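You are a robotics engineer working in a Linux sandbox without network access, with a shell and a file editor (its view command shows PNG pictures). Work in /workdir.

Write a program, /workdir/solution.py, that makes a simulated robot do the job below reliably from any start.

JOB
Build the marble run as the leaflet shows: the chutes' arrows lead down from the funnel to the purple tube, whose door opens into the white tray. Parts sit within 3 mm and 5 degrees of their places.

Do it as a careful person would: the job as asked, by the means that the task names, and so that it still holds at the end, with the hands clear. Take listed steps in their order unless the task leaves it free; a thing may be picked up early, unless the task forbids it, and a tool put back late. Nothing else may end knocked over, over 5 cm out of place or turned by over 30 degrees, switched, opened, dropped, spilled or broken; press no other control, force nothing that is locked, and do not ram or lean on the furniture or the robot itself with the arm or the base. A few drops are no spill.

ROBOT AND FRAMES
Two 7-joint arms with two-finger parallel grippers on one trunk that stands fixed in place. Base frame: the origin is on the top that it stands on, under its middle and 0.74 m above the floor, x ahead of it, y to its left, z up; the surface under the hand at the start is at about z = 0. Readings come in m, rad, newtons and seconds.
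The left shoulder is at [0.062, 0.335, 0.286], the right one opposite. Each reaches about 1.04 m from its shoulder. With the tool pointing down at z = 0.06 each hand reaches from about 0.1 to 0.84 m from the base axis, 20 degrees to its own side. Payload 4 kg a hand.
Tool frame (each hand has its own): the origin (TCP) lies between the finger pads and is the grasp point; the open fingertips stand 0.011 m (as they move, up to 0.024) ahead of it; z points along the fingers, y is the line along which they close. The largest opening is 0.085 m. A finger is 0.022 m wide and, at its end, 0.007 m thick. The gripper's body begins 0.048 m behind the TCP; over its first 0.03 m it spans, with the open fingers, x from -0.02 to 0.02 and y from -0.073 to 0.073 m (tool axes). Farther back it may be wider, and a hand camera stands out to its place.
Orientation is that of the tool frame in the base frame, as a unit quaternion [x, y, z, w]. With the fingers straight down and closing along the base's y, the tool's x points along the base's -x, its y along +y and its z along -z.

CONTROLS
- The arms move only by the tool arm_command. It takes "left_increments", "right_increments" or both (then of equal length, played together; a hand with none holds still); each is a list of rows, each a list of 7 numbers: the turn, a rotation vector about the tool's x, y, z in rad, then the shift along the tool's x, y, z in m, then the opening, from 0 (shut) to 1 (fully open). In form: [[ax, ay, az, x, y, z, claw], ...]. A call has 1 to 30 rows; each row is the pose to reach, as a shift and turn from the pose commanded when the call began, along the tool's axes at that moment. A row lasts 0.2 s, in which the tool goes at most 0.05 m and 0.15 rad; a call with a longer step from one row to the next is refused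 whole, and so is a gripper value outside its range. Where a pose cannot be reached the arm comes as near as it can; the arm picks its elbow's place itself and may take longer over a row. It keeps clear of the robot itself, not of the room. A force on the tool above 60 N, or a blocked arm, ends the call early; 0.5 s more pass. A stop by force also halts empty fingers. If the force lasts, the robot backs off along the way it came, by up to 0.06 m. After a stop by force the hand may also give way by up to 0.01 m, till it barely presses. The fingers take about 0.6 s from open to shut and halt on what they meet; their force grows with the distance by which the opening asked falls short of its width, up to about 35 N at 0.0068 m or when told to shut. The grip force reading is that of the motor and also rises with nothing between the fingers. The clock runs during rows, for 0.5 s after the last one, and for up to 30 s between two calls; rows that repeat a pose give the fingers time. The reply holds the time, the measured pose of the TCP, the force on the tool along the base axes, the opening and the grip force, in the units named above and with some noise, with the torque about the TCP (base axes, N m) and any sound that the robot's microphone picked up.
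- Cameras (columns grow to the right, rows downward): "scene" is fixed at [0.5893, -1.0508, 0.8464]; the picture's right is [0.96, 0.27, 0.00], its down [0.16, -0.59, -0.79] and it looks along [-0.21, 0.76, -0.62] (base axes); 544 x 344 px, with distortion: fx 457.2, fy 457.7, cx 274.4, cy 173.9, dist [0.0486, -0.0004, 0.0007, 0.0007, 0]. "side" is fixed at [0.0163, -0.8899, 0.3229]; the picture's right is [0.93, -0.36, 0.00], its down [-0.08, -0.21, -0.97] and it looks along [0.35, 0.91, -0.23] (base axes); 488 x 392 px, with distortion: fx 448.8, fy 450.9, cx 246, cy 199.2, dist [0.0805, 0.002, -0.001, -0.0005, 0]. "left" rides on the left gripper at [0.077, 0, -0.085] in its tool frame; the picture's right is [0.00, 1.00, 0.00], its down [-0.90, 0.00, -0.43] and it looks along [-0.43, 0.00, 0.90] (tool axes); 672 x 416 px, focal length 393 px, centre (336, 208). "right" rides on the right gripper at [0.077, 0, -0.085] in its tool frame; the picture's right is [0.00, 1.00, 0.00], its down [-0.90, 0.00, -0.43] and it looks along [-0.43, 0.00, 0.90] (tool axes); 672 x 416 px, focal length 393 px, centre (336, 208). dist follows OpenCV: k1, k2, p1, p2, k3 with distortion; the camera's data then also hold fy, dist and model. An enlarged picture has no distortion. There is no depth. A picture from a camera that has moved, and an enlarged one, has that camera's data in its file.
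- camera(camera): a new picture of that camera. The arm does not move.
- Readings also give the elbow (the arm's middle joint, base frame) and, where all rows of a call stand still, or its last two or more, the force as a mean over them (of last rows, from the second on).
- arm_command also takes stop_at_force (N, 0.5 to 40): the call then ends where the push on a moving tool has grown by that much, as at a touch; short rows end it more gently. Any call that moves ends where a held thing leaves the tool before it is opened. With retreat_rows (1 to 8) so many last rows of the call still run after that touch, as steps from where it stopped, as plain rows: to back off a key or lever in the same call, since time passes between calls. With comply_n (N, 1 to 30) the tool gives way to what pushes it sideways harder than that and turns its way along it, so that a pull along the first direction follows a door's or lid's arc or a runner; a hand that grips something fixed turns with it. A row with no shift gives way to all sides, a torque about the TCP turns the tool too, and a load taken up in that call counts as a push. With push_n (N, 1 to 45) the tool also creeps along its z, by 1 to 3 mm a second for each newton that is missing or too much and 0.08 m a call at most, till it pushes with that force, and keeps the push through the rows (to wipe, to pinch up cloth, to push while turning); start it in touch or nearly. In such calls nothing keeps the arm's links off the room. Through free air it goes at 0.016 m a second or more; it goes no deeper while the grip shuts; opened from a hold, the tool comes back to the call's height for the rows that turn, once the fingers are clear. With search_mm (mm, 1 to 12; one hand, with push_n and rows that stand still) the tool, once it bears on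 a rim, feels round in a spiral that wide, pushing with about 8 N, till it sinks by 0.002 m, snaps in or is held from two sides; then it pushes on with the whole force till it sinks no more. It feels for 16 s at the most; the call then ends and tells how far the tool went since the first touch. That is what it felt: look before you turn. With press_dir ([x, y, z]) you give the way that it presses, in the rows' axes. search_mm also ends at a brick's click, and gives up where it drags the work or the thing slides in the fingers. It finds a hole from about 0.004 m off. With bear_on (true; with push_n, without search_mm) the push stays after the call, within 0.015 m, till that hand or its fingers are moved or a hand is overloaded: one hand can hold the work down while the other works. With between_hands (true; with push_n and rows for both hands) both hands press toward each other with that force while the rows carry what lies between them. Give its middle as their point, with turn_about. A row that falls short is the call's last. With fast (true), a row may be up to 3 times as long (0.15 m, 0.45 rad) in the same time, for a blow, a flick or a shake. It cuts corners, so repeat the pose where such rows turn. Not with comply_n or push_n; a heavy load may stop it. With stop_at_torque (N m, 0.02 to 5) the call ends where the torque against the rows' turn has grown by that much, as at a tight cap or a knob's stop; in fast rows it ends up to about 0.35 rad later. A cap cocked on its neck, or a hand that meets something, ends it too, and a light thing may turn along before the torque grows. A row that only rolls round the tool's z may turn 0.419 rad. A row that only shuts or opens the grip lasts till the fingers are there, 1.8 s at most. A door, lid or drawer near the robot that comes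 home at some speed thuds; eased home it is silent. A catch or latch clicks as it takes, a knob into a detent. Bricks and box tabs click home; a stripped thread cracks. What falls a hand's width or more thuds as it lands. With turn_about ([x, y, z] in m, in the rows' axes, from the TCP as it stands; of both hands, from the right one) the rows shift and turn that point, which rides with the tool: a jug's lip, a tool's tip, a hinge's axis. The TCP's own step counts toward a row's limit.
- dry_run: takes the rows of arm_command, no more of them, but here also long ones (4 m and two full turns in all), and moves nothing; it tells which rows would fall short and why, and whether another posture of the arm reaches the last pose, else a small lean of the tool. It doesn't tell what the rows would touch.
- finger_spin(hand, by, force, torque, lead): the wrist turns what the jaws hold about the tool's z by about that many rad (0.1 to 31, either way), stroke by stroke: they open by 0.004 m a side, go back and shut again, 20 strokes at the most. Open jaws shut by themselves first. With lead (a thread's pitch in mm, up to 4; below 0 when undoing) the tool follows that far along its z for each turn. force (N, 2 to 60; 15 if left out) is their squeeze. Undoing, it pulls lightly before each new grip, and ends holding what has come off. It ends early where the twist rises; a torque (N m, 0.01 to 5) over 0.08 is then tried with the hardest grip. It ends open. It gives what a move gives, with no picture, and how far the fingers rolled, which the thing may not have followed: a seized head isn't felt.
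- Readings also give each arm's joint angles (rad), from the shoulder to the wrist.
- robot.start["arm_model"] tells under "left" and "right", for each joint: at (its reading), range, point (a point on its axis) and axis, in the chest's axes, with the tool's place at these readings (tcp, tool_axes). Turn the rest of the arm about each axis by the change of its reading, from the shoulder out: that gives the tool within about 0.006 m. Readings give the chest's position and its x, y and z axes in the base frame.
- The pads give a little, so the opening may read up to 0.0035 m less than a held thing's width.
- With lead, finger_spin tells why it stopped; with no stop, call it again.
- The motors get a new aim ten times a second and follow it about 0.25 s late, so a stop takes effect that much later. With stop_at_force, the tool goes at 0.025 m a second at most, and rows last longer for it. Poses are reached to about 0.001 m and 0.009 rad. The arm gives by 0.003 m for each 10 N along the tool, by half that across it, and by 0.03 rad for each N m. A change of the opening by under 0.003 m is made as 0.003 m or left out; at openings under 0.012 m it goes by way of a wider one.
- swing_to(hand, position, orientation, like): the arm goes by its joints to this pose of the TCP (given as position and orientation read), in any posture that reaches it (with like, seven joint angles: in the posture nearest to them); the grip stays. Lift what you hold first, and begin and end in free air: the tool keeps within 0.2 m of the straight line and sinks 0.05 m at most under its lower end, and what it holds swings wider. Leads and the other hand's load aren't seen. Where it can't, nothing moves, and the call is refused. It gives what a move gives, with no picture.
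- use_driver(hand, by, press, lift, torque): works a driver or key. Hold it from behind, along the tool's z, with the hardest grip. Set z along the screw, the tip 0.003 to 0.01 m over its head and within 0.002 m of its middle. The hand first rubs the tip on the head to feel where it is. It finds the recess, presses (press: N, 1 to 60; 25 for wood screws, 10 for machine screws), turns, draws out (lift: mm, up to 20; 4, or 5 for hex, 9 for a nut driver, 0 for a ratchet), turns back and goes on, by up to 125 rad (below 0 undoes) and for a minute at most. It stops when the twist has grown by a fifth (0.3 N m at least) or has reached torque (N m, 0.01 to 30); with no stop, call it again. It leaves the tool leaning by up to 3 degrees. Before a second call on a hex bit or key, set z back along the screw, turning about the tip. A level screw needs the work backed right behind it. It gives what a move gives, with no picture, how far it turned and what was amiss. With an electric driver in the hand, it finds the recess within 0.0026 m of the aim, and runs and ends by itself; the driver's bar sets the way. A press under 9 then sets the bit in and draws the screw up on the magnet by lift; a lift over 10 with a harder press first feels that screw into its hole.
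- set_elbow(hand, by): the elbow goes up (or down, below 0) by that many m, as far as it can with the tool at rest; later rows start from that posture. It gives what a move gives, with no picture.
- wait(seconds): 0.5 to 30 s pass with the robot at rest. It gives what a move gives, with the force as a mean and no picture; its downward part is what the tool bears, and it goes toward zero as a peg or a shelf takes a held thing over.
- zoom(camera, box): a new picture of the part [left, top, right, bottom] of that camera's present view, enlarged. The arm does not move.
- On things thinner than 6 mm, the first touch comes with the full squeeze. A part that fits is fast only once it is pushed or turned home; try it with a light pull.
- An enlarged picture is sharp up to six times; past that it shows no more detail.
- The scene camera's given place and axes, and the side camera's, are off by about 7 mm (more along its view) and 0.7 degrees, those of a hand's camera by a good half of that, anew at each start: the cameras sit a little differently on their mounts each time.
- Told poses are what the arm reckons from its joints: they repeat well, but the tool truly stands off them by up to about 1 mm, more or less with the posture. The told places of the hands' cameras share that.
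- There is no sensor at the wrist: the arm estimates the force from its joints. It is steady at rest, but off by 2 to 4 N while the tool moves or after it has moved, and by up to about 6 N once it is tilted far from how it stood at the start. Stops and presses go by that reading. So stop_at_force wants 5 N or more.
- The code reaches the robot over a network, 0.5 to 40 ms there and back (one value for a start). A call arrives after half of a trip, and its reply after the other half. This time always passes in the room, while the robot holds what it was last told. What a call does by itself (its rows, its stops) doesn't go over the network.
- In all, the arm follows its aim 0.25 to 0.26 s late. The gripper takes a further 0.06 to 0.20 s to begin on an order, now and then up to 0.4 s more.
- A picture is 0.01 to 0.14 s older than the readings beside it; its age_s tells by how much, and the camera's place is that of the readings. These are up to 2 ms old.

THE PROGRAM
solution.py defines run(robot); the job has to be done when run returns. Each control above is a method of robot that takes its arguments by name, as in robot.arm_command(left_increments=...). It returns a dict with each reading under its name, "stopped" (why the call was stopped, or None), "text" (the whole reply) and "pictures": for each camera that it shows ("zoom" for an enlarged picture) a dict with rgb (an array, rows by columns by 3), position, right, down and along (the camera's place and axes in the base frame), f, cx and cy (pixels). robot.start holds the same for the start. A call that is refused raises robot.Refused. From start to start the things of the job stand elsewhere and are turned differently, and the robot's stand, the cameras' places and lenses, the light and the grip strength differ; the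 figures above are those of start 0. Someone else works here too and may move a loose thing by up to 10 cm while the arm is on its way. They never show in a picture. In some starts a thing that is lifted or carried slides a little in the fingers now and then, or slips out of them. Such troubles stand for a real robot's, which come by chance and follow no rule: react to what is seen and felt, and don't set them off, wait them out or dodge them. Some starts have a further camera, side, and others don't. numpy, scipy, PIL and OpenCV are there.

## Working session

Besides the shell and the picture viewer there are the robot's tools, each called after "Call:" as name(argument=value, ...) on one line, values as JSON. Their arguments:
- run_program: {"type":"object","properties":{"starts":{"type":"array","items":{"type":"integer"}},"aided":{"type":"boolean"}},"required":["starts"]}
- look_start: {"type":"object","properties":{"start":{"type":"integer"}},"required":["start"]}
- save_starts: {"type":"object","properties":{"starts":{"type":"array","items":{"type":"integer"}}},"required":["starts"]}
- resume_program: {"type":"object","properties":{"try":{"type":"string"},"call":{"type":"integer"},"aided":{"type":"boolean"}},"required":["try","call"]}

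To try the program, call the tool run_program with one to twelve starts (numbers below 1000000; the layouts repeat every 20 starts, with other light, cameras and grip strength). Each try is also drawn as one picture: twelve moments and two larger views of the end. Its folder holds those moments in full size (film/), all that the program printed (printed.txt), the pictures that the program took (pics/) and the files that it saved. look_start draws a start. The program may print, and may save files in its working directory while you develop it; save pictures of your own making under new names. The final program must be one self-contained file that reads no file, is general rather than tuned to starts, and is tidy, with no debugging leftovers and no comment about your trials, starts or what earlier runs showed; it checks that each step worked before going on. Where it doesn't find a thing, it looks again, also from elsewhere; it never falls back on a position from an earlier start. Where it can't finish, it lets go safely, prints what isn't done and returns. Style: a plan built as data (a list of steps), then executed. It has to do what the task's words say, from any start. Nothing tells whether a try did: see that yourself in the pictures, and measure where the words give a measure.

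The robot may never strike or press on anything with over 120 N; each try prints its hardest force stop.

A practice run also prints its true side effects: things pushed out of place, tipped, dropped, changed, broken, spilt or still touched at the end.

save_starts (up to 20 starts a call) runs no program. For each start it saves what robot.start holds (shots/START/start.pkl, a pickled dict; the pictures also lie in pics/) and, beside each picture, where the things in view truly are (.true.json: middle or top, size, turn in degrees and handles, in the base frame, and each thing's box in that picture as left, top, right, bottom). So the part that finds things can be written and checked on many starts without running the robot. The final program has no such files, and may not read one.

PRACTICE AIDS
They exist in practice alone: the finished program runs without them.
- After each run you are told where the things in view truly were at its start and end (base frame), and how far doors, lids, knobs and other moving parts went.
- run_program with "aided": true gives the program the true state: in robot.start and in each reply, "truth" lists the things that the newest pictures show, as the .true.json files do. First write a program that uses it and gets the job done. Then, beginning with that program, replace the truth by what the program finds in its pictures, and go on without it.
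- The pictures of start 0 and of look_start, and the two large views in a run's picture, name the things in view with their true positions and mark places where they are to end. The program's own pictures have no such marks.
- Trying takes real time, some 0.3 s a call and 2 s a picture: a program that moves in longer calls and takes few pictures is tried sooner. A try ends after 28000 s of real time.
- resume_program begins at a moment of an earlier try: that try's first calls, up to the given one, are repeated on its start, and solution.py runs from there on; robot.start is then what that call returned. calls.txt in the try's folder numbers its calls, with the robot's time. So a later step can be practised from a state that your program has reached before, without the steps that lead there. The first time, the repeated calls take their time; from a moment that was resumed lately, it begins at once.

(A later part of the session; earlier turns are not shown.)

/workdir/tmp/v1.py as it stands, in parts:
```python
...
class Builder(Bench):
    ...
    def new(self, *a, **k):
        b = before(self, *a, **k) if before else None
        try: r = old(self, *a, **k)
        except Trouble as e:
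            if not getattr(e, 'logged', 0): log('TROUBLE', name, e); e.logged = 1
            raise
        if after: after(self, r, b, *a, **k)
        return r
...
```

View /workdir/runs/029_start2001/film.png

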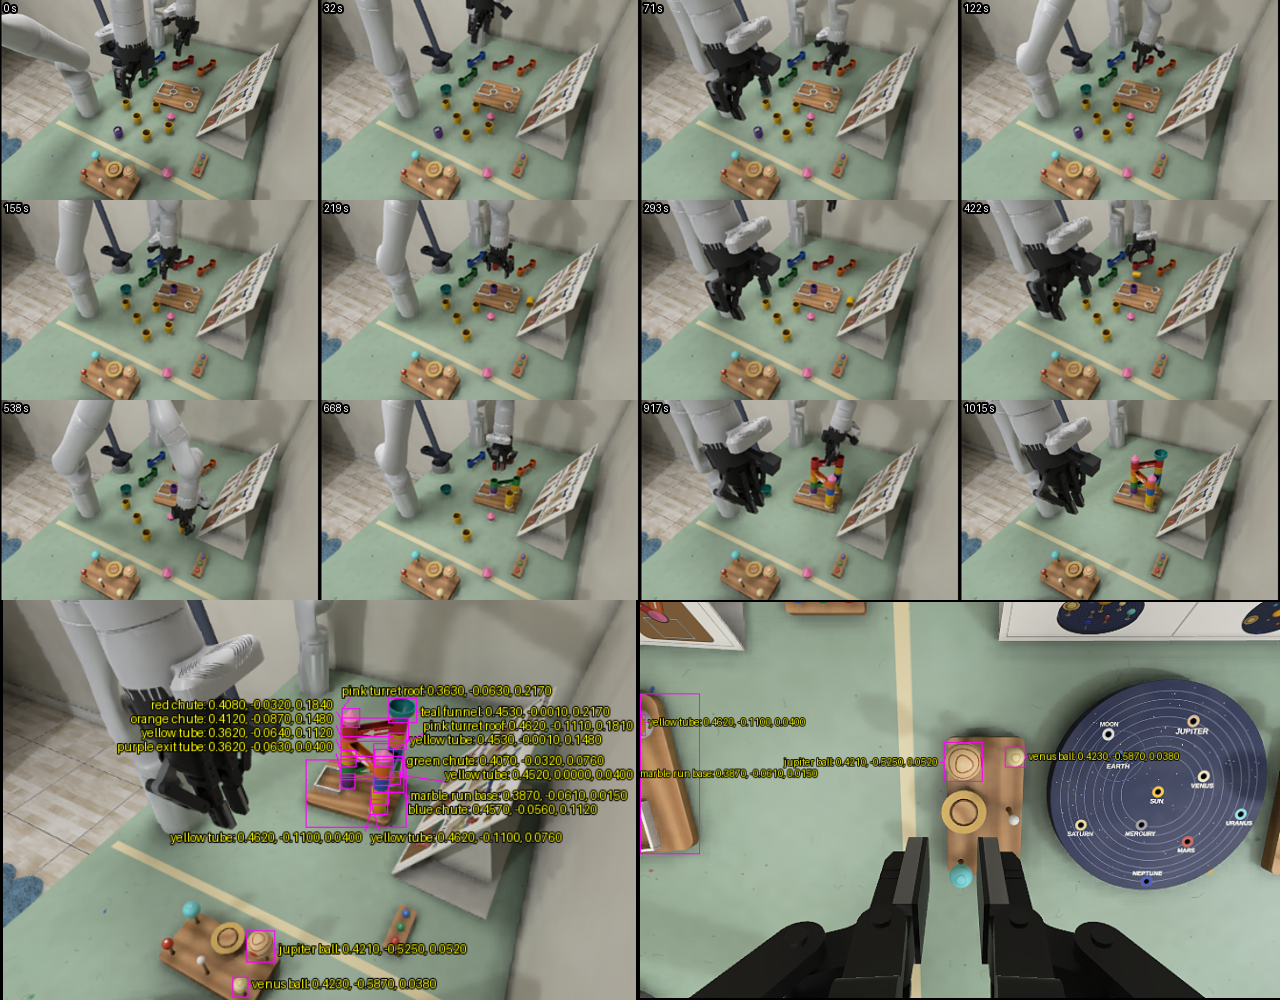

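```bash
cd /workdir && for s in 2001 2005 2007 2004 2009; do echo == $s; awk 'NF>4' runs/029_start$s/calls.txt | cut -c1-200 | head -40; done; sed -n 80,135p runs/029_start2001/calls.txt | tr '\n' ';'; ls runs/029_start2001/pics | grep png | sed -n 1,60p | tr '\n' ' '
```

```text
== 2001
== 2005
== 2007
== 2004
== 2009
80 160.2 s zoom;81 162.2 s arm_command;82 162.2 s zoom;83 165.2 s arm_command;84 165.2 s camera;85 167.8 s arm_command;86 169.7 s arm_command;87 171.0 s arm_command;88 173.6 s arm_command;89 174.3 s arm_command;90 175.6 s arm_command;91 177.2 s arm_command;92 178.5 s arm_command;93 178.5 s zoom;94 183.5 s arm_command;95 186.3 s arm_command;96 186.3 s zoom;97 187.5 s arm_command;98 189.0 s arm_command;99 191.3 s arm_command;100 191.3 s camera;101 193.4 s arm_command;102 193.5 s camera;103 195.0 s arm_command;104 195.0 s camera;105 196.9 s arm_command;106 199.2 s arm_command;107 199.2 s camera;108 201.2 s arm_command;109 201.2 s camera;110 202.8 s arm_command;111 202.8 s camera;112 205.5 s arm_command;113 205.5 s zoom;114 207.5 s arm_command;115 207.5 s zoom;116 211.0 s arm_command;117 213.9 s arm_command;118 215.1 s set_elbow;119 215.1 s zoom;120 219.1 s arm_command;121 222.5 s arm_command;122 223.7 s set_elbow;123 226.6 s arm_command;124 228.0 s set_elbow;125 228.0 s camera;126 230.8 s arm_command;127 230.8 s camera;128 233.6 s arm_command;129 233.6 s camera;130 236.3 s arm_command;131 237.9 s set_elbow;132 237.9 s camera;133 240.7 s arm_command;134 241.9 s set_elbow;135 241.9 s camera;000_left.png 000_right.png 000_scene.png 000_side.png 008_left.png 010_left.png 012_left.png 016_right.png 018_right.png 020_right.png 024_zoom.png 026_zoom.png 030_zoom.png 038_zoom.png 040_zoom.png 044_zoom.png 048_zoom.png 052_zoom.png 060_zoom.png 062_zoom.png 066_right.png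 068_zoom.png 071_zoom.png 073_right.png 079_zoom.png 086_zoom.png 089_zoom.png 094_zoom.png 096_right.png 098_zoom.png 100_zoom.png 103_right.png 113_zoom.png 117_zoom.png 121_left.png 124_left.png 126_left.png 129_right.png 131_right.png 133_right.png 136_zoom.png 138_zoom.png 142_zoom.png 149_right.png 152_right.png 154_right.png 157_right.png 160_right.png 166_right.png 168_right.png 171_right.png 174_left.png 176_left.png 179_left.png 185_right.png 187_right.png 191_right.png 194_right.png 197_right.png 204_right.png 
```

View /workdir/runs/029_start2007/film.png

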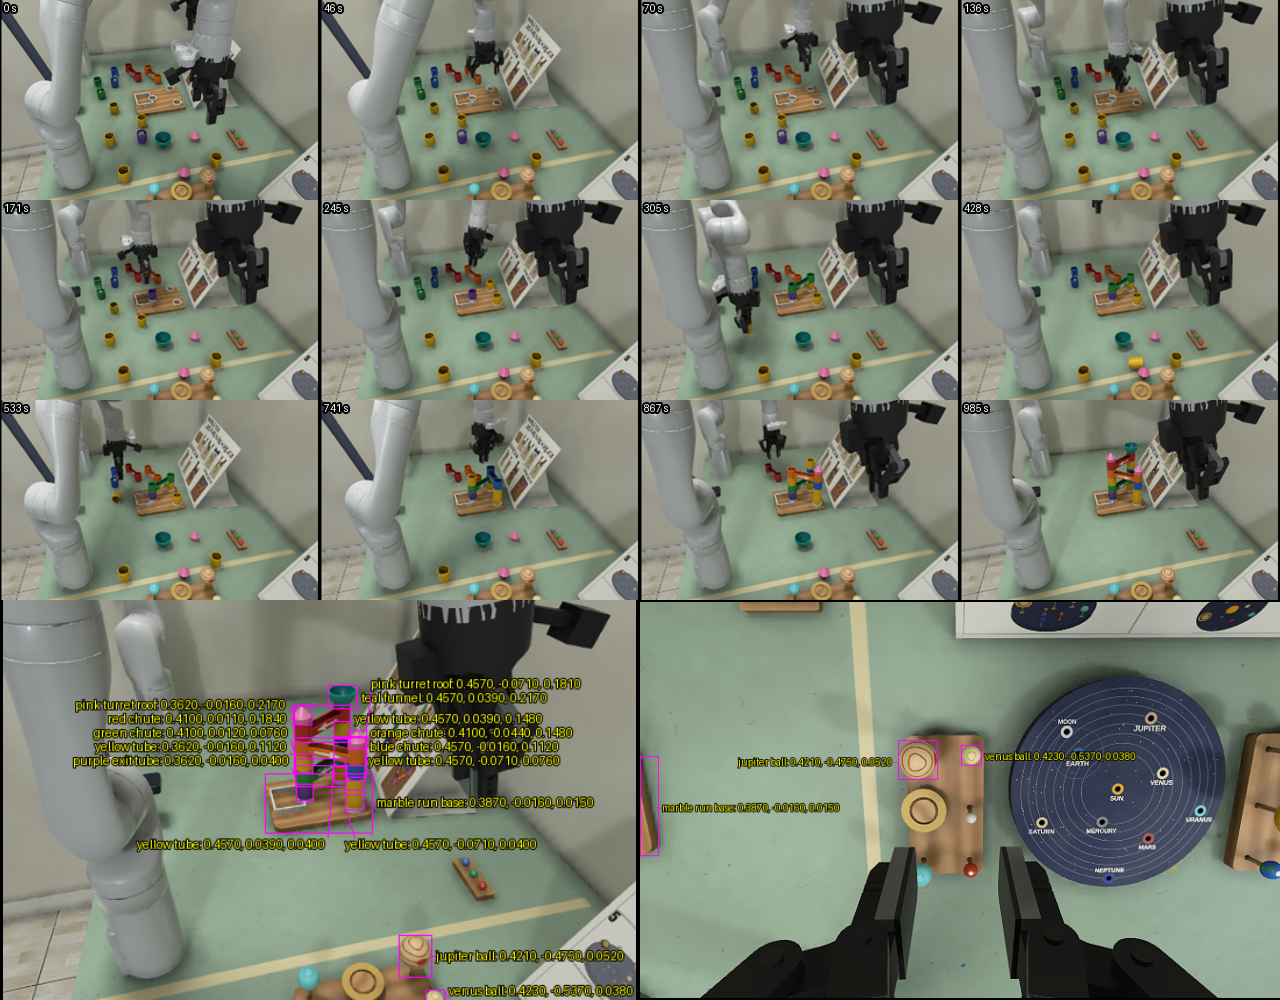

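View /workdir/runs/029_start2005/film.png

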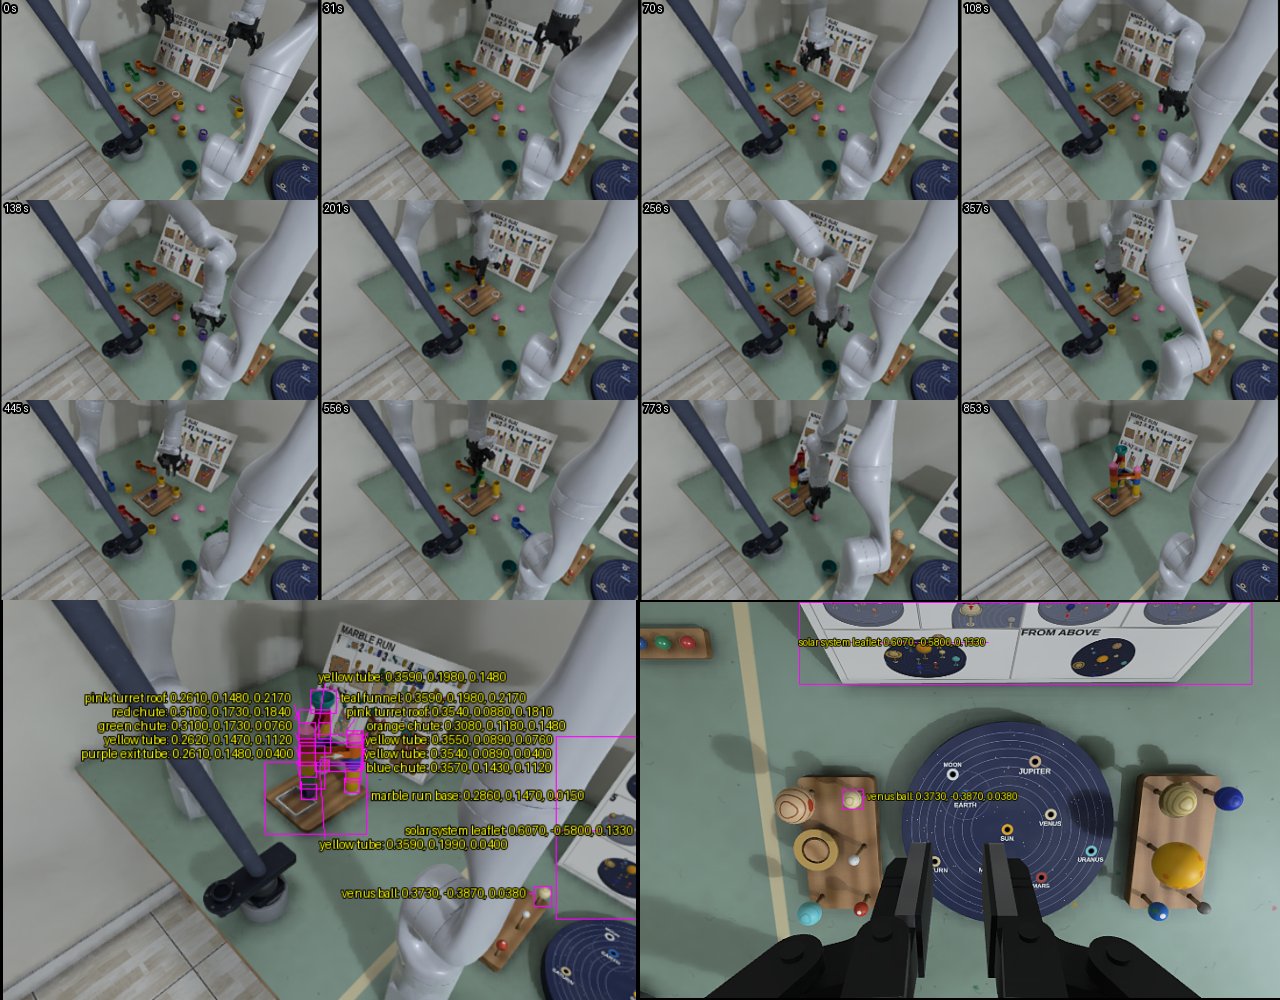

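```bash
cd /workdir && cat > tmp/montage2.py <<'E'
import sys,glob,os
from PIL import Image,ImageDraw
d,a,b,out=sys.argv[1],int(sys.argv[2]),int(sys.argv[3]),sys.argv[4]
fs=[f for f in sorted(glob.glob(d+'/pics/*.png')) if a<=int(os.path.basename(f).split('_')[0])<=b]
W,H,C=268,166,6
im=Image.new('RGB',(W*C,H*((len(fs)+C-1)//C)))
for i,f in enumerate(fs):
    t=Image.open(f).convert('RGB').resize((W,H));ImageDraw.Draw(t).text((3,3),os.path.basename(f),fill=(255,0,0));im.paste(t,(W*(i%C),H*(i//C)))
im.save(out);print(len(fs))
E
python3 tmp/montage2.py runs/029_start2005 170 345 tmp/m2005.png; md5sum solution.py; cp solution.py tmp/final_029.py
```

```text
51
8415e1c6f1b2b3be6c4860fc68dfc2a4  solution.py
```

View /workdir/tmp/m2005.png

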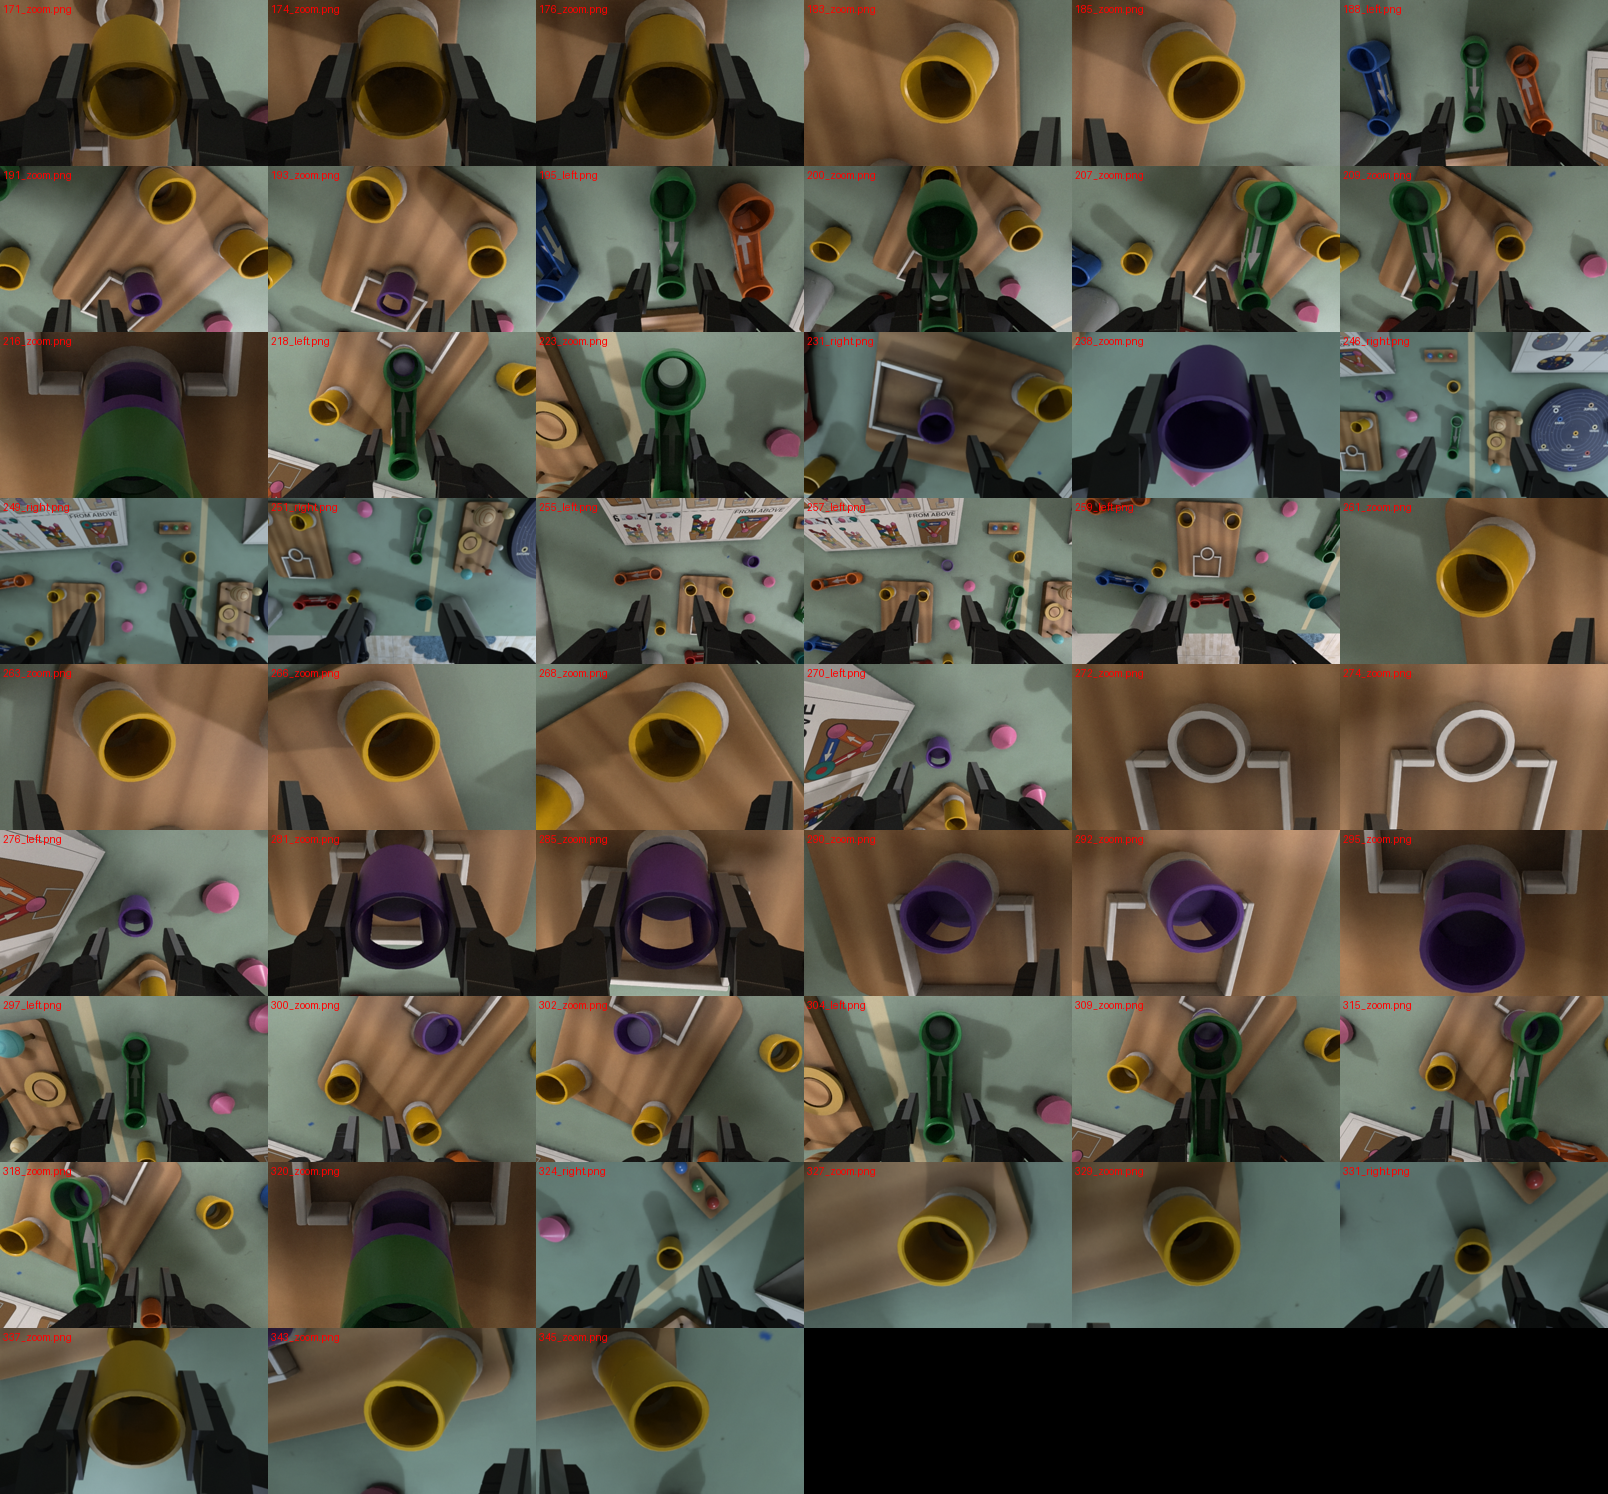

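Call:
run_program(starts=[2010,2011,2012,2013,2014,2015,2016,2017,2018,2019])

```text
start 2010: the program ran to its end; ended at 659 s after 404 calls; force stops 0; side effects: none; picture: runs/030_start2010/film.png
truly, at the start (base frame, m): marble run base middle [0.403, 0.071, 0.015], turned -90.0 degrees; purple exit tube middle [0.159, -0.094, 0.022], turned 35.0 degrees; yellow tube middle [0.299, -0.212, 0.022], turned 107.0 degrees; yellow tube middle [0.467, -0.073, 0.022], turned 9.0 degrees; yellow tube middle [0.354, -0.112, 0.022], turned -145.0 degrees; yellow tube middle [0.392, -0.179, 0.022], turned 89.0 degrees; yellow tube middle [0.206, -0.207, 0.022], turned -40.0 degrees; green chute middle [0.394, 0.255, 0.022], turned -84.0 degrees; blue chute middle [0.091, 0.132, 0.022], turned 128.0 degrees; orange chute middle [0.473, 0.287, 0.022], turned 94.0 degrees; red chute middle [0.258, 0.252, 0.022], turned 93.0 degrees; teal funnel middle [0.112, 0.007, 0.019], turned -166.0 degrees; pink turret roof middle [0.249, -0.285, 0.019], turned 39.0 degrees; pink turret roof middle [0.283, -0.137, 0.019], turned 18.0 degrees; jupiter ball middle [0.421, -0.375, 0.052], turned -170.0 degrees; green marble middle [0.608, -0.21, 0.017], turned 90.0 degrees
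truly, at the end (base frame, m): marble run base middle [0.403, 0.071, 0.015], turned -90.0 degrees; purple exit tube middle [0.378, 0.071, 0.04], turned 180.0 degrees; yellow tube middle [0.378, 0.071, 0.112], turned 136.0 degrees; yellow tube middle [0.473, 0.126, 0.04], turned 8.0 degrees; yellow tube middle [0.473, 0.015, 0.04], turned -130.0 degrees; yellow tube middle [0.473, 0.015, 0.076], turned 104.0 degrees; yellow tube middle [0.474, 0.125, 0.148], turned 5.0 degrees; green chute middle [0.426, 0.098, 0.076], turned -150.0 degrees; blue chute middle [0.473, 0.07, 0.112], turned 90.0 degrees; orange chute middle [0.426, 0.043, 0.148], turned -30.0 degrees; red chute middle [0.426, 0.098, 0.184], turned -150.0 degrees; teal funnel middle [0.474, 0.125, 0.217], turned -106.0 degrees; pink turret roof middle [0.378, 0.071, 0.217], turned 69.0 degrees; pink turret roof middle [0.474, 0.016, 0.181], turned 47.0 degrees; jupiter ball middle [0.421, -0.375, 0.052], turned -170.0 degrees; venus ball middle [0.423, -0.437, 0.038], turned 110.0 degrees
Trying again, as the yellow tube is no longer where it was.
The marble run is built.

start 2011: the program ran to its end; ended at 664 s after 406 calls; force stops 0; side effects: none; picture: runs/030_start2011/film.png
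truly, at the start (base frame, m): marble run base middle [0.358, 0.158, 0.015], turned -91.0 degrees; purple exit tube middle [0.491, -0.165, 0.022], turned -2.0 degrees; yellow tube middle [0.308, -0.06, 0.022], turned -100.0 degrees; yellow tube middle [0.372, -0.018, 0.022], turned -104.0 degrees; yellow tube middle [0.204, 0.029, 0.022], turned 31.0 degrees; yellow tube middle [0.408, -0.124, 0.022], turned 151.0 degrees; yellow tube middle [0.299, -0.159, 0.022], turned -22.0 degrees; green chute middle [0.363, 0.367, 0.022], turned -96.0 degrees; blue chute middle [0.238, 0.359, 0.022], turned -148.0 degrees; orange chute middle [0.453, 0.339, 0.022], turned 89.0 degrees; red chute middle [0.193, 0.47, 0.022], turned 166.0 degrees; teal funnel middle [0.133, -0.087, 0.019], turned -98.0 degrees; pink turret roof middle [0.374, -0.193, 0.019], turned 46.0 degrees; pink turret roof middle [0.184, 0.163, 0.019], turned 100.0 degrees; jupiter ball middle [0.421, -0.275, 0.052], turned -170.0 degrees; blue marble middle [0.608, -0.08, 0.017], turned 90.0 degrees
truly, at the end (base frame, m): marble run base middle [0.358, 0.158, 0.015], turned -91.0 degrees; purple exit tube middle [0.333, 0.158, 0.04], turned 179.0 degrees; yellow tube middle [0.427, 0.101, 0.076], turned -71.0 degrees; yellow tube middle [0.429, 0.211, 0.04], turned -106.0 degrees; yellow tube middle [0.43, 0.211, 0.148], turned 75.0 degrees; yellow tube middle [0.427, 0.101, 0.04], turned 165.0 degrees; yellow tube middle [0.333, 0.158, 0.112], turned 7.0 degrees; green chute middle [0.381, 0.185, 0.076], turned -151.0 degrees; blue chute middle [0.428, 0.156, 0.112], turned 89.0 degrees; orange chute middle [0.38, 0.13, 0.148], turned -31.0 degrees; red chute middle [0.382, 0.185, 0.184], turned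 -151.0 degrees; teal funnel middle [0.43, 0.212, 0.217], turned -40.0 degrees; pink turret roof middle [0.427, 0.102, 0.181], turned 74.0 degrees; pink turret roof middle [0.334, 0.158, 0.217], turned 83.0 degrees; sun ball middle [0.35, -0.721, 0.063], turned 30.0 degrees; saturn ball middle [0.423, -0.723, 0.048], turned 150.0 degrees
Trying again, as the purple tube is no longer where it was.
The marble run is built.

start 2012: the program ran to its end; ended at 609 s after 377 calls; force stops 0; side effects: none; picture: runs/030_start2012/film.png
truly, at the start (base frame, m): marble run base middle [0.317, 0.036, 0.015], turned -88.0 degrees; purple exit tube middle [0.169, -0.101, 0.022], turned 146.0 degrees; yellow tube middle [0.243, -0.108, 0.022], turned -87.0 degrees; yellow tube middle [0.44, -0.27, 0.022], turned -91.0 degrees; yellow tube middle [0.214, -0.243, 0.022], turned 12.0 degrees; yellow tube middle [0.398, -0.2, 0.022], turned 71.0 degrees; yellow tube middle [0.103, -0.205, 0.022], turned 72.0 degrees; green chute middle [0.35, 0.26, 0.022], turned -92.0 degrees; blue chute middle [0.099, 0.195, 0.022], turned 95.0 degrees; orange chute middle [0.408, 0.286, 0.022], turned 88.0 degrees; red chute middle [0.212, 0.235, 0.022], turned 100.0 degrees; teal funnel middle [0.3, -0.211, 0.019], turned 39.0 degrees; pink turret roof middle [0.324, -0.307, 0.019], turned 175.0 degrees; pink turret roof middle [0.37, -0.095, 0.019], turned -89.0 degrees; marble run leaflet middle [0.557, 0.052, 0.133], turned -89.0 degrees; jupiter ball middle [0.371, -0.425, 0.052], turned -170.0 degrees
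truly, at the end (base frame, m): marble run base middle [0.317, 0.037, 0.015], turned -88.0 degrees; purple exit tube middle [0.292, 0.036, 0.04], turned -178.0 degrees; yellow tube middle [0.385, 0.094, 0.04], turned -85.0 degrees; yellow tube middle [0.292, 0.036, 0.112], turned -45.0 degrees; yellow tube middle [0.389, -0.016, 0.076], turned 43.0 degrees; yellow tube middle [0.389, -0.016, 0.04], turned 88.0 degrees; yellow tube middle [0.385, 0.094, 0.148], turned 118.0 degrees; green chute middle [0.339, 0.065, 0.076], turned -148.0 degrees; blue chute middle [0.387, 0.039, 0.112], turned 92.0 degrees; orange chute middle [0.341, 0.01, 0.148], turned -28.0 degrees; red chute middle [0.338, 0.065, 0.184], turned -148.0 degrees; teal funnel middle [0.385, 0.095, 0.217], turned 71.0 degrees; pink turret roof middle [0.292, 0.036, 0.217], turned -153.0 degrees; pink turret roof middle [0.389, -0.016, 0.181], turned -88.0 degrees; jupiter ball middle [0.371, -0.425, 0.052], turned -170.0 degrees; venus ball middle [0.373, -0.487, 0.038], turned 110.0 degrees
The marble run is built.

start 2013: the program ran to its end; ended at 643 s after 390 calls; force stops 0; side effects: none; picture: runs/030_start2013/film.png
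truly, at the start (base frame, m): marble run base middle [0.371, -0.064, 0.015], turned -80.0 degrees; purple exit tube middle [0.542, -0.311, 0.022], turned -54.0 degrees; yellow tube middle [0.433, -0.298, 0.022], turned 12.0 degrees; yellow tube middle [0.283, -0.295, 0.022], turned -103.0 degrees; yellow tube middle [0.189, 0.014, 0.022], turned 116.0 degrees; yellow tube middle [0.401, -0.217, 0.022], turned -130.0 degrees; yellow tube middle [0.214, -0.299, 0.022], turned -86.0 degrees; green chute middle [0.385, 0.201, 0.022], turned -90.0 degrees; blue chute middle [0.267, 0.148, 0.022], turned 97.0 degrees; orange chute middle [0.448, 0.128, 0.022], turned 93.0 degrees; red chute middle [0.331, 0.182, 0.022], turned 90.0 degrees; teal funnel middle [0.187, -0.198, 0.019], turned -141.0 degrees; pink turret roof middle [0.122, -0.092, 0.019], turned 117.0 degrees; pink turret roof middle [0.401, -0.37, 0.019], turned 48.0 degrees; marble run leaflet middle [0.652, 0.055, 0.133], turned -93.0 degrees; jupiter ball middle [0.421, -0.475, 0.052], turned -170.0 degrees
truly, at the end (base frame, m): marble run base middle [0.372, -0.064, 0.015], turned -80.0 degrees; purple exit tube middle [0.347, -0.069, 0.04], turned -170.0 degrees; yellow tube middle [0.347, -0.068, 0.112], turned 52.0 degrees; yellow tube middle [0.45, -0.106, 0.076], turned -108.0 degrees; yellow tube middle [0.431, 0.002, 0.04], turned 96.0 degrees; yellow tube middle [0.45, -0.106, 0.04], turned -120.0 degrees; yellow tube middle [0.432, 0.002, 0.148], turned -46.0 degrees; green chute middle [0.389, -0.033, 0.076], turned -140.0 degrees; blue chute middle [0.441, -0.052, 0.112], turned 100.0 degrees; orange chute middle [0.399, -0.088, 0.148], turned -20.0 degrees; red chute middle [0.39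, -0.033, 0.184], turned -140.0 degrees; teal funnel middle [0.432, 0.003, 0.217], turned -100.0 degrees; pink turret roof middle [0.451, -0.107, 0.181], turned 97.0 degrees; pink turret roof middle [0.348, -0.068, 0.217], turned 88.0 degrees; jupiter ball middle [0.421, -0.475, 0.052], turned -170.0 degrees; venus ball middle [0.423, -0.537, 0.038], turned 110.0 degrees
The marble run is built.

start 2014: the program ran to its end; ended at 660 s after 400 calls; force stops 0; side effects: none; picture: runs/030_start2014/film.png
truly, at the start (base frame, m): marble run base middle [0.335, -0.027, 0.015], turned 172.0 degrees; purple exit tube middle [0.192, -0.198, 0.022], turned -99.0 degrees; yellow tube middle [0.474, -0.099, 0.022], turned 59.0 degrees; yellow tube middle [0.195, 0.138, 0.022], turned 166.0 degrees; yellow tube middle [0.476, -0.264, 0.022], turned 56.0 degrees; yellow tube middle [0.39, -0.261, 0.022], turned -152.0 degrees; yellow tube middle [0.181, -0.337, 0.022], turned -144.0 degrees; green chute middle [0.392, 0.216, 0.022], turned -89.0 degrees; blue chute middle [0.211, 0.346, 0.022], turned 57.0 degrees; orange chute middle [0.459, 0.256, 0.022], turned 81.0 degrees; red chute middle [0.311, 0.262, 0.022], turned 91.0 degrees; teal funnel middle [0.106, -0.203, 0.019], turned -113.0 degrees; pink turret roof middle [0.32, -0.207, 0.019], turned -43.0 degrees; pink turret roof middle [0.542, -0.287, 0.019], turned -151.0 degrees; jupiter ball middle [0.421, -0.425, 0.052], turned -170.0 degrees; red marble middle [0.608, -0.29, 0.017], turned 90.0 degrees
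truly, at the end (base frame, m): marble run base middle [0.334, -0.027, 0.015], turned 172.0 degrees; purple exit tube middle [0.338, -0.002, 0.04], turned 82.0 degrees; yellow tube middle [0.379, -0.105, 0.04], turned 51.0 degrees; yellow tube middle [0.339, -0.002, 0.112], turned 144.0 degrees; yellow tube middle [0.27, -0.089, 0.076], turned 92.0 degrees; yellow tube middle [0.27, -0.089, 0.04], turned -161.0 degrees; yellow tube middle [0.38, -0.104, 0.148], turned -123.0 degrees; green chute middle [0.359, -0.053, 0.076], turned 112.0 degrees; blue chute middle [0.325, -0.097, 0.112], turned -8.0 degrees; orange chute middle [0.305, -0.046, 0.148], turned -128.0 degrees; red chute middle [0.359, -0.053, 0.184], turned 112.0 degrees; teal funnel middle [0.379, -0.104, 0.217], turned -92.0 degrees; pink turret roof middle [0.271, -0.089, 0.181], turned -37.0 degrees; pink turret roof middle [0.338, -0.002, 0.217], turned -99.0 degrees; jupiter ball middle [0.421, -0.425, 0.052], turned -170.0 degrees; venus ball middle [0.423, -0.487, 0.038], turned 110.0 degrees
Trying again, as the green chute is no longer where it was.
The marble run is built.

start 2015: the program ran to its end; ended at 658 s after 402 calls; force stops 0; side effects: none; picture: runs/030_start2015/film.png
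truly, at the start (base frame, m): marble run base middle [0.325, 0.148, 0.015], turned -87.0 degrees; purple exit tube middle [0.12, 0.173, 0.022], turned 51.0 degrees; yellow tube middle [0.222, -0.065, 0.022], turned -104.0 degrees; yellow tube middle [0.365, 0.016, 0.022], turned 35.0 degrees; yellow tube middle [0.334, -0.062, 0.022], turned -161.0 degrees; yellow tube middle [0.158, 0.099, 0.022], turned -115.0 degrees; yellow tube middle [0.133, -0.227, 0.022], turned -76.0 degrees; green chute middle [0.353, 0.358, 0.022], turned -90.0 degrees; blue chute middle [0.135, 0.426, 0.022], turned -8.0 degrees; orange chute middle [0.467, 0.441, 0.022], turned -94.0 degrees; red chute middle [0.277, 0.356, 0.022], turned 103.0 degrees; teal funnel middle [0.429, -0.242, 0.019], turned 81.0 degrees; pink turret roof middle [0.374, -0.142, 0.019], turned 157.0 degrees; pink turret roof middle [0.152, -0.095, 0.019], turned 76.0 degrees; marble run leaflet middle [0.582, 0.131, 0.133], turned -91.0 degrees; blue marble middle [0.558, -0.13, 0.017], turned 90.0 degrees
truly, at the end (base frame, m): marble run base middle [0.325, 0.147, 0.015], turned -88.0 degrees; purple exit tube middle [0.3, 0.146, 0.04], turned -176.0 degrees; yellow tube middle [0.398, 0.095, 0.076], turned -71.0 degrees; yellow tube middle [0.398, 0.095, 0.04], turned 38.0 degrees; yellow tube middle [0.301, 0.146, 0.112], turned -129.0 degrees; yellow tube middle [0.393, 0.205, 0.04], turned -143.0 degrees; yellow tube middle [0.394, 0.205, 0.148], turned -13.0 degrees; green chute middle [0.347, 0.175, 0.076], turned -148.0 degrees; blue chute middle [0.396, 0.15, 0.112], turned 92.0 degrees; orange chute middle [0.35, 0.12, 0.148], turned -28.0 degrees; red chute middle [0.347, 0.175, 0.184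], turned -147.0 degrees; teal funnel middle [0.393, 0.205, 0.217], turned 114.0 degrees; pink turret roof middle [0.398, 0.095, 0.181], turned 174.0 degrees; pink turret roof middle [0.301, 0.145, 0.217], turned 94.0 degrees; solar system leaflet middle [0.607, -0.58, 0.133], turned -90.0 degrees; venus ball middle [0.373, -0.387, 0.038], turned 110.0 degrees
Trying again, as the blue chute is no longer where it was.
The marble run is built.

start 2016: the program ran to its end; ended at 632 s after 381 calls; force stops 0; side effects: none; picture: runs/030_start2016/film.png
truly, at the start (base frame, m): marble run base middle [0.328, 0.192, 0.015], turned -81.0 degrees; purple exit tube middle [0.133, 0.151, 0.022], turned 91.0 degrees; yellow tube middle [0.501, 0.196, 0.022], turned -35.0 degrees; yellow tube middle [0.263, -0.201, 0.022], turned -131.0 degrees; yellow tube middle [0.215, -0.131, 0.022], turned -157.0 degrees; yellow tube middle [0.223, 0.001, 0.022], turned -23.0 degrees; yellow tube middle [0.529, -0.156, 0.022], turned -93.0 degrees; green chute middle [0.44, 0.48, 0.022], turned -66.0 degrees; blue chute middle [0.153, 0.48, 0.022], turned 162.0 degrees; orange chute middle [0.35, 0.03, 0.022], turned -164.0 degrees; red chute middle [0.329, 0.408, 0.022], turned 84.0 degrees; teal funnel middle [0.134, -0.122, 0.019], turned 90.0 degrees; pink turret roof middle [0.315, -0.065, 0.019], turned -45.0 degrees; pink turret roof middle [0.449, -0.049, 0.019], turned 46.0 degrees; marble run leaflet middle [0.657, 0.184, 0.133], turned -92.0 degrees; jupiter ball middle [0.421, -0.275, 0.052], turned -170.0 degrees
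truly, at the end (base frame, m): marble run base middle [0.328, 0.192, 0.015], turned -81.0 degrees; purple exit tube middle [0.303, 0.188, 0.04], turned -171.0 degrees; yellow tube middle [0.389, 0.257, 0.04], turned -26.0 degrees; yellow tube middle [0.39, 0.257, 0.148], turned -78.0 degrees; yellow tube middle [0.405, 0.148, 0.076], turned -104.0 degrees; yellow tube middle [0.303, 0.188, 0.112], turned 16.0 degrees; yellow tube middle [0.406, 0.149, 0.04], turned -81.0 degrees; green chute middle [0.346, 0.222, 0.076], turned -141.0 degrees; blue chute middle [0.397, 0.202, 0.112], turned 99.0 degrees; orange chute middle [0.355, 0.168, 0.148], turned -22.0 degrees; red chute middle [0.347, 0.223, 0.184], turned -142.0 degrees; teal funnel middle [0.39, 0.257, 0.217], turned 144.0 degrees; pink turret roof middle [0.304, 0.189, 0.217], turned -22.0 degrees; pink turret roof middle [0.406, 0.148, 0.181], turned 69.0 degrees; sun ball middle [0.35, -0.721, 0.063], turned 30.0 degrees; saturn ball middle [0.423, -0.723, 0.048], turned 150.0 degrees
Trying again, as the pink roof is no longer where it was.
The marble run is built.

start 2017: the program ran to its end; ended at 612 s after 363 calls; force stops 0; side effects: none; picture: runs/030_start2017/film.png
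truly, at the start (base frame, m): marble run base middle [0.358, 0.13, 0.015], turned -90.0 degrees; purple exit tube middle [0.447, -0.003, 0.022], turned -134.0 degrees; yellow tube middle [0.236, -0.02, 0.022], turned 42.0 degrees; yellow tube middle [0.116, -0.036, 0.022], turned 110.0 degrees; yellow tube middle [0.359, -0.137, 0.022], turned 3.0 degrees; yellow tube middle [0.131, 0.115, 0.022], turned 16.0 degrees; yellow tube middle [0.36, -0.019, 0.022], turned 116.0 degrees; green chute middle [0.392, 0.307, 0.022], turned -95.0 degrees; blue chute middle [0.192, 0.301, 0.022], turned -89.0 degrees; orange chute middle [0.496, 0.342, 0.022], turned 96.0 degrees; red chute middle [0.284, 0.348, 0.022], turned 76.0 degrees; teal funnel middle [0.278, -0.178, 0.019], turned 70.0 degrees; pink turret roof middle [0.384, -0.081, 0.019], turned 75.0 degrees; pink turret roof middle [0.509, -0.01, 0.019], turned -12.0 degrees; blue marble middle [0.608, -0.13, 0.017], turned 90.0 degrees; jupiter ball middle [0.421, -0.325, 0.052], turned -170.0 degrees
truly, at the end (base frame, m): marble run base middle [0.358, 0.13, 0.015], turned -90.0 degrees; purple exit tube middle [0.333, 0.13, 0.04], turned 180.0 degrees; yellow tube middle [0.428, 0.074, 0.076], turned 72.0 degrees; yellow tube middle [0.429, 0.185, 0.148], turned 170.0 degrees; yellow tube middle [0.428, 0.075, 0.04], turned -13.0 degrees; yellow tube middle [0.333, 0.13, 0.112], turned 0.0 degrees; yellow tube middle [0.428, 0.185, 0.04], turned 146.0 degrees; green chute middle [0.381, 0.157, 0.076], turned -150.0 degrees; blue chute middle [0.428, 0.129, 0.112], turned 89.0 degrees; orange chute middle [0.38, 0.103, 0.148], turned -31.0 degrees; red chute middle [0.381, 0.158, 0.184], turned -151.0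 degrees; teal funnel middle [0.429, 0.185, 0.217], turned 112.0 degrees; pink turret roof middle [0.427, 0.074, 0.181], turned 90.0 degrees; pink turret roof middle [0.333, 0.131, 0.217], turned -27.0 degrees; venus ball middle [0.423, -0.387, 0.038], turned 110.0 degrees; jupiter ball middle [0.421, -0.325, 0.052], turned -170.0 degrees
The marble run is built.

start 2018: the program ran to its end; ended at 645 s after 391 calls; force stops 0; side effects: none; picture: runs/030_start2018/film.png
truly, at the start (base frame, m): marble run base middle [0.35, -0.025, 0.015], turned -92.0 degrees; purple exit tube middle [0.518, -0.307, 0.022], turned 27.0 degrees; yellow tube middle [0.412, -0.297, 0.022], turned 180.0 degrees; yellow tube middle [0.173, -0.198, 0.022], turned 127.0 degrees; yellow tube middle [0.261, -0.246, 0.022], turned 131.0 degrees; yellow tube middle [0.494, -0.176, 0.022], turned 4.0 degrees; yellow tube middle [0.327, -0.207, 0.022], turned -90.0 degrees; green chute middle [0.399, 0.226, 0.022], turned -88.0 degrees; blue chute middle [0.131, 0.083, 0.022], turned -141.0 degrees; orange chute middle [0.479, 0.199, 0.022], turned 78.0 degrees; red chute middle [0.32, 0.163, 0.022], turned -79.0 degrees; teal funnel middle [0.408, -0.186, 0.019], turned -122.0 degrees; pink turret roof middle [0.162, -0.087, 0.019], turned -151.0 degrees; pink turret roof middle [0.337, -0.356, 0.019], turned -149.0 degrees; marble run leaflet middle [0.633, 0.017, 0.133], turned -88.0 degrees; blue marble middle [0.608, -0.28, 0.017], turned 90.0 degrees
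truly, at the end (base frame, m): marble run base middle [0.35, -0.025, 0.015], turned -92.0 degrees; purple exit tube middle [0.325, -0.024, 0.04], turned 178.0 degrees; yellow tube middle [0.418, -0.081, 0.04], turned -152.0 degrees; yellow tube middle [0.421, 0.029, 0.148], turned 170.0 degrees; yellow tube middle [0.324, -0.023, 0.112], turned 145.0 degrees; yellow tube middle [0.421, 0.029, 0.04], turned 32.0 degrees; yellow tube middle [0.418, -0.081, 0.076], turned -76.0 degrees; green chute middle [0.373, 0.003, 0.076], turned -151.0 degrees; blue chute middle [0.419, -0.026, 0.112], turned 88.0 degrees; orange chute middle [0.371, -0.052, 0.148], turned -32.0 degrees; red chute middle [0.372, 0.003, 0.184], turned -152.0 degrees; teal funnel middle [0.42, 0.029, 0.217], turned -94.0 degrees; pink turret roof middle [0.417, -0.081, 0.181], turned -123.0 degrees; pink turret roof middle [0.324, -0.023, 0.217], turned -136.0 degrees; jupiter ball middle [0.421, -0.475, 0.052], turned -170.0 degrees; venus ball middle [0.423, -0.537, 0.038], turned 110.0 degrees
The marble run is built.

start 2019: the program ran to its end; ended at 640 s after 406 calls; force stops 0; side effects: none; picture: runs/030_start2019/film.png
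truly, at the start (base frame, m): marble run base middle [0.39, -0.032, 0.015], turned 80.0 degrees; purple exit tube middle [0.295, -0.282, 0.022], turned 143.0 degrees; yellow tube middle [0.383, -0.35, 0.022], turned -77.0 degrees; yellow tube middle [0.186, -0.146, 0.022], turned 3.0 degrees; yellow tube middle [0.227, -0.387, 0.022], turned 15.0 degrees; yellow tube middle [0.38, -0.277, 0.022], turned -94.0 degrees; yellow tube middle [0.453, -0.344, 0.022], turned 95.0 degrees; green chute middle [0.114, 0.177, 0.022], turned -74.0 degrees; blue chute middle [0.227, 0.18, 0.022], turned -84.0 degrees; orange chute middle [0.341, 0.254, 0.022], turned 103.0 degrees; red chute middle [0.381, 0.135, 0.022], turned -2.0 degrees; teal funnel middle [0.472, -0.262, 0.019], turned 122.0 degrees; pink turret roof middle [0.194, 0.066, 0.019], turned 175.0 degrees; pink turret roof middle [0.093, -0.239, 0.019], turned -37.0 degrees; jupiter ball middle [0.421, -0.475, 0.052], turned -170.0 degrees; blue marble middle [0.608, -0.28, 0.017], turned 90.0 degrees
truly, at the end (base frame, m): marble run base middle [0.388, -0.033, 0.015], turned 80.0 degrees; purple exit tube middle [0.413, -0.037, 0.04], turned -10.0 degrees; yellow tube middle [0.413, -0.038, 0.112], turned -27.0 degrees; yellow tube middle [0.309, -0.075, 0.04], turned 24.0 degrees; yellow tube middle [0.31, -0.075, 0.148], turned 65.0 degrees; yellow tube middle [0.329, 0.033, 0.04], turned -74.0 degrees; yellow tube middle [0.329, 0.033, 0.076], turned 144.0 degrees; green chute middle [0.361, -0.056, 0.076], turned 20.0 degrees; blue chute middle [0.319, -0.021, 0.112], turned -100.0 degrees; orange chute middle [0.371, -0.002, 0.148], turned 140.0 degrees; red chute middle [0.362, -0.056, 0.184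], turned 20.0 degrees; teal funnel middle [0.31, -0.075, 0.217], turned 172.0 degrees; pink turret roof middle [0.329, 0.033, 0.181], turned 165.0 degrees; pink turret roof middle [0.414, -0.038, 0.217], turned -18.0 degrees; jupiter ball middle [0.421, -0.475, 0.052], turned -170.0 degrees; venus ball middle [0.423, -0.537, 0.038], turned 110.0 degrees
Trying again, as the green chute is no longer where it was.
The marble run is built.
```

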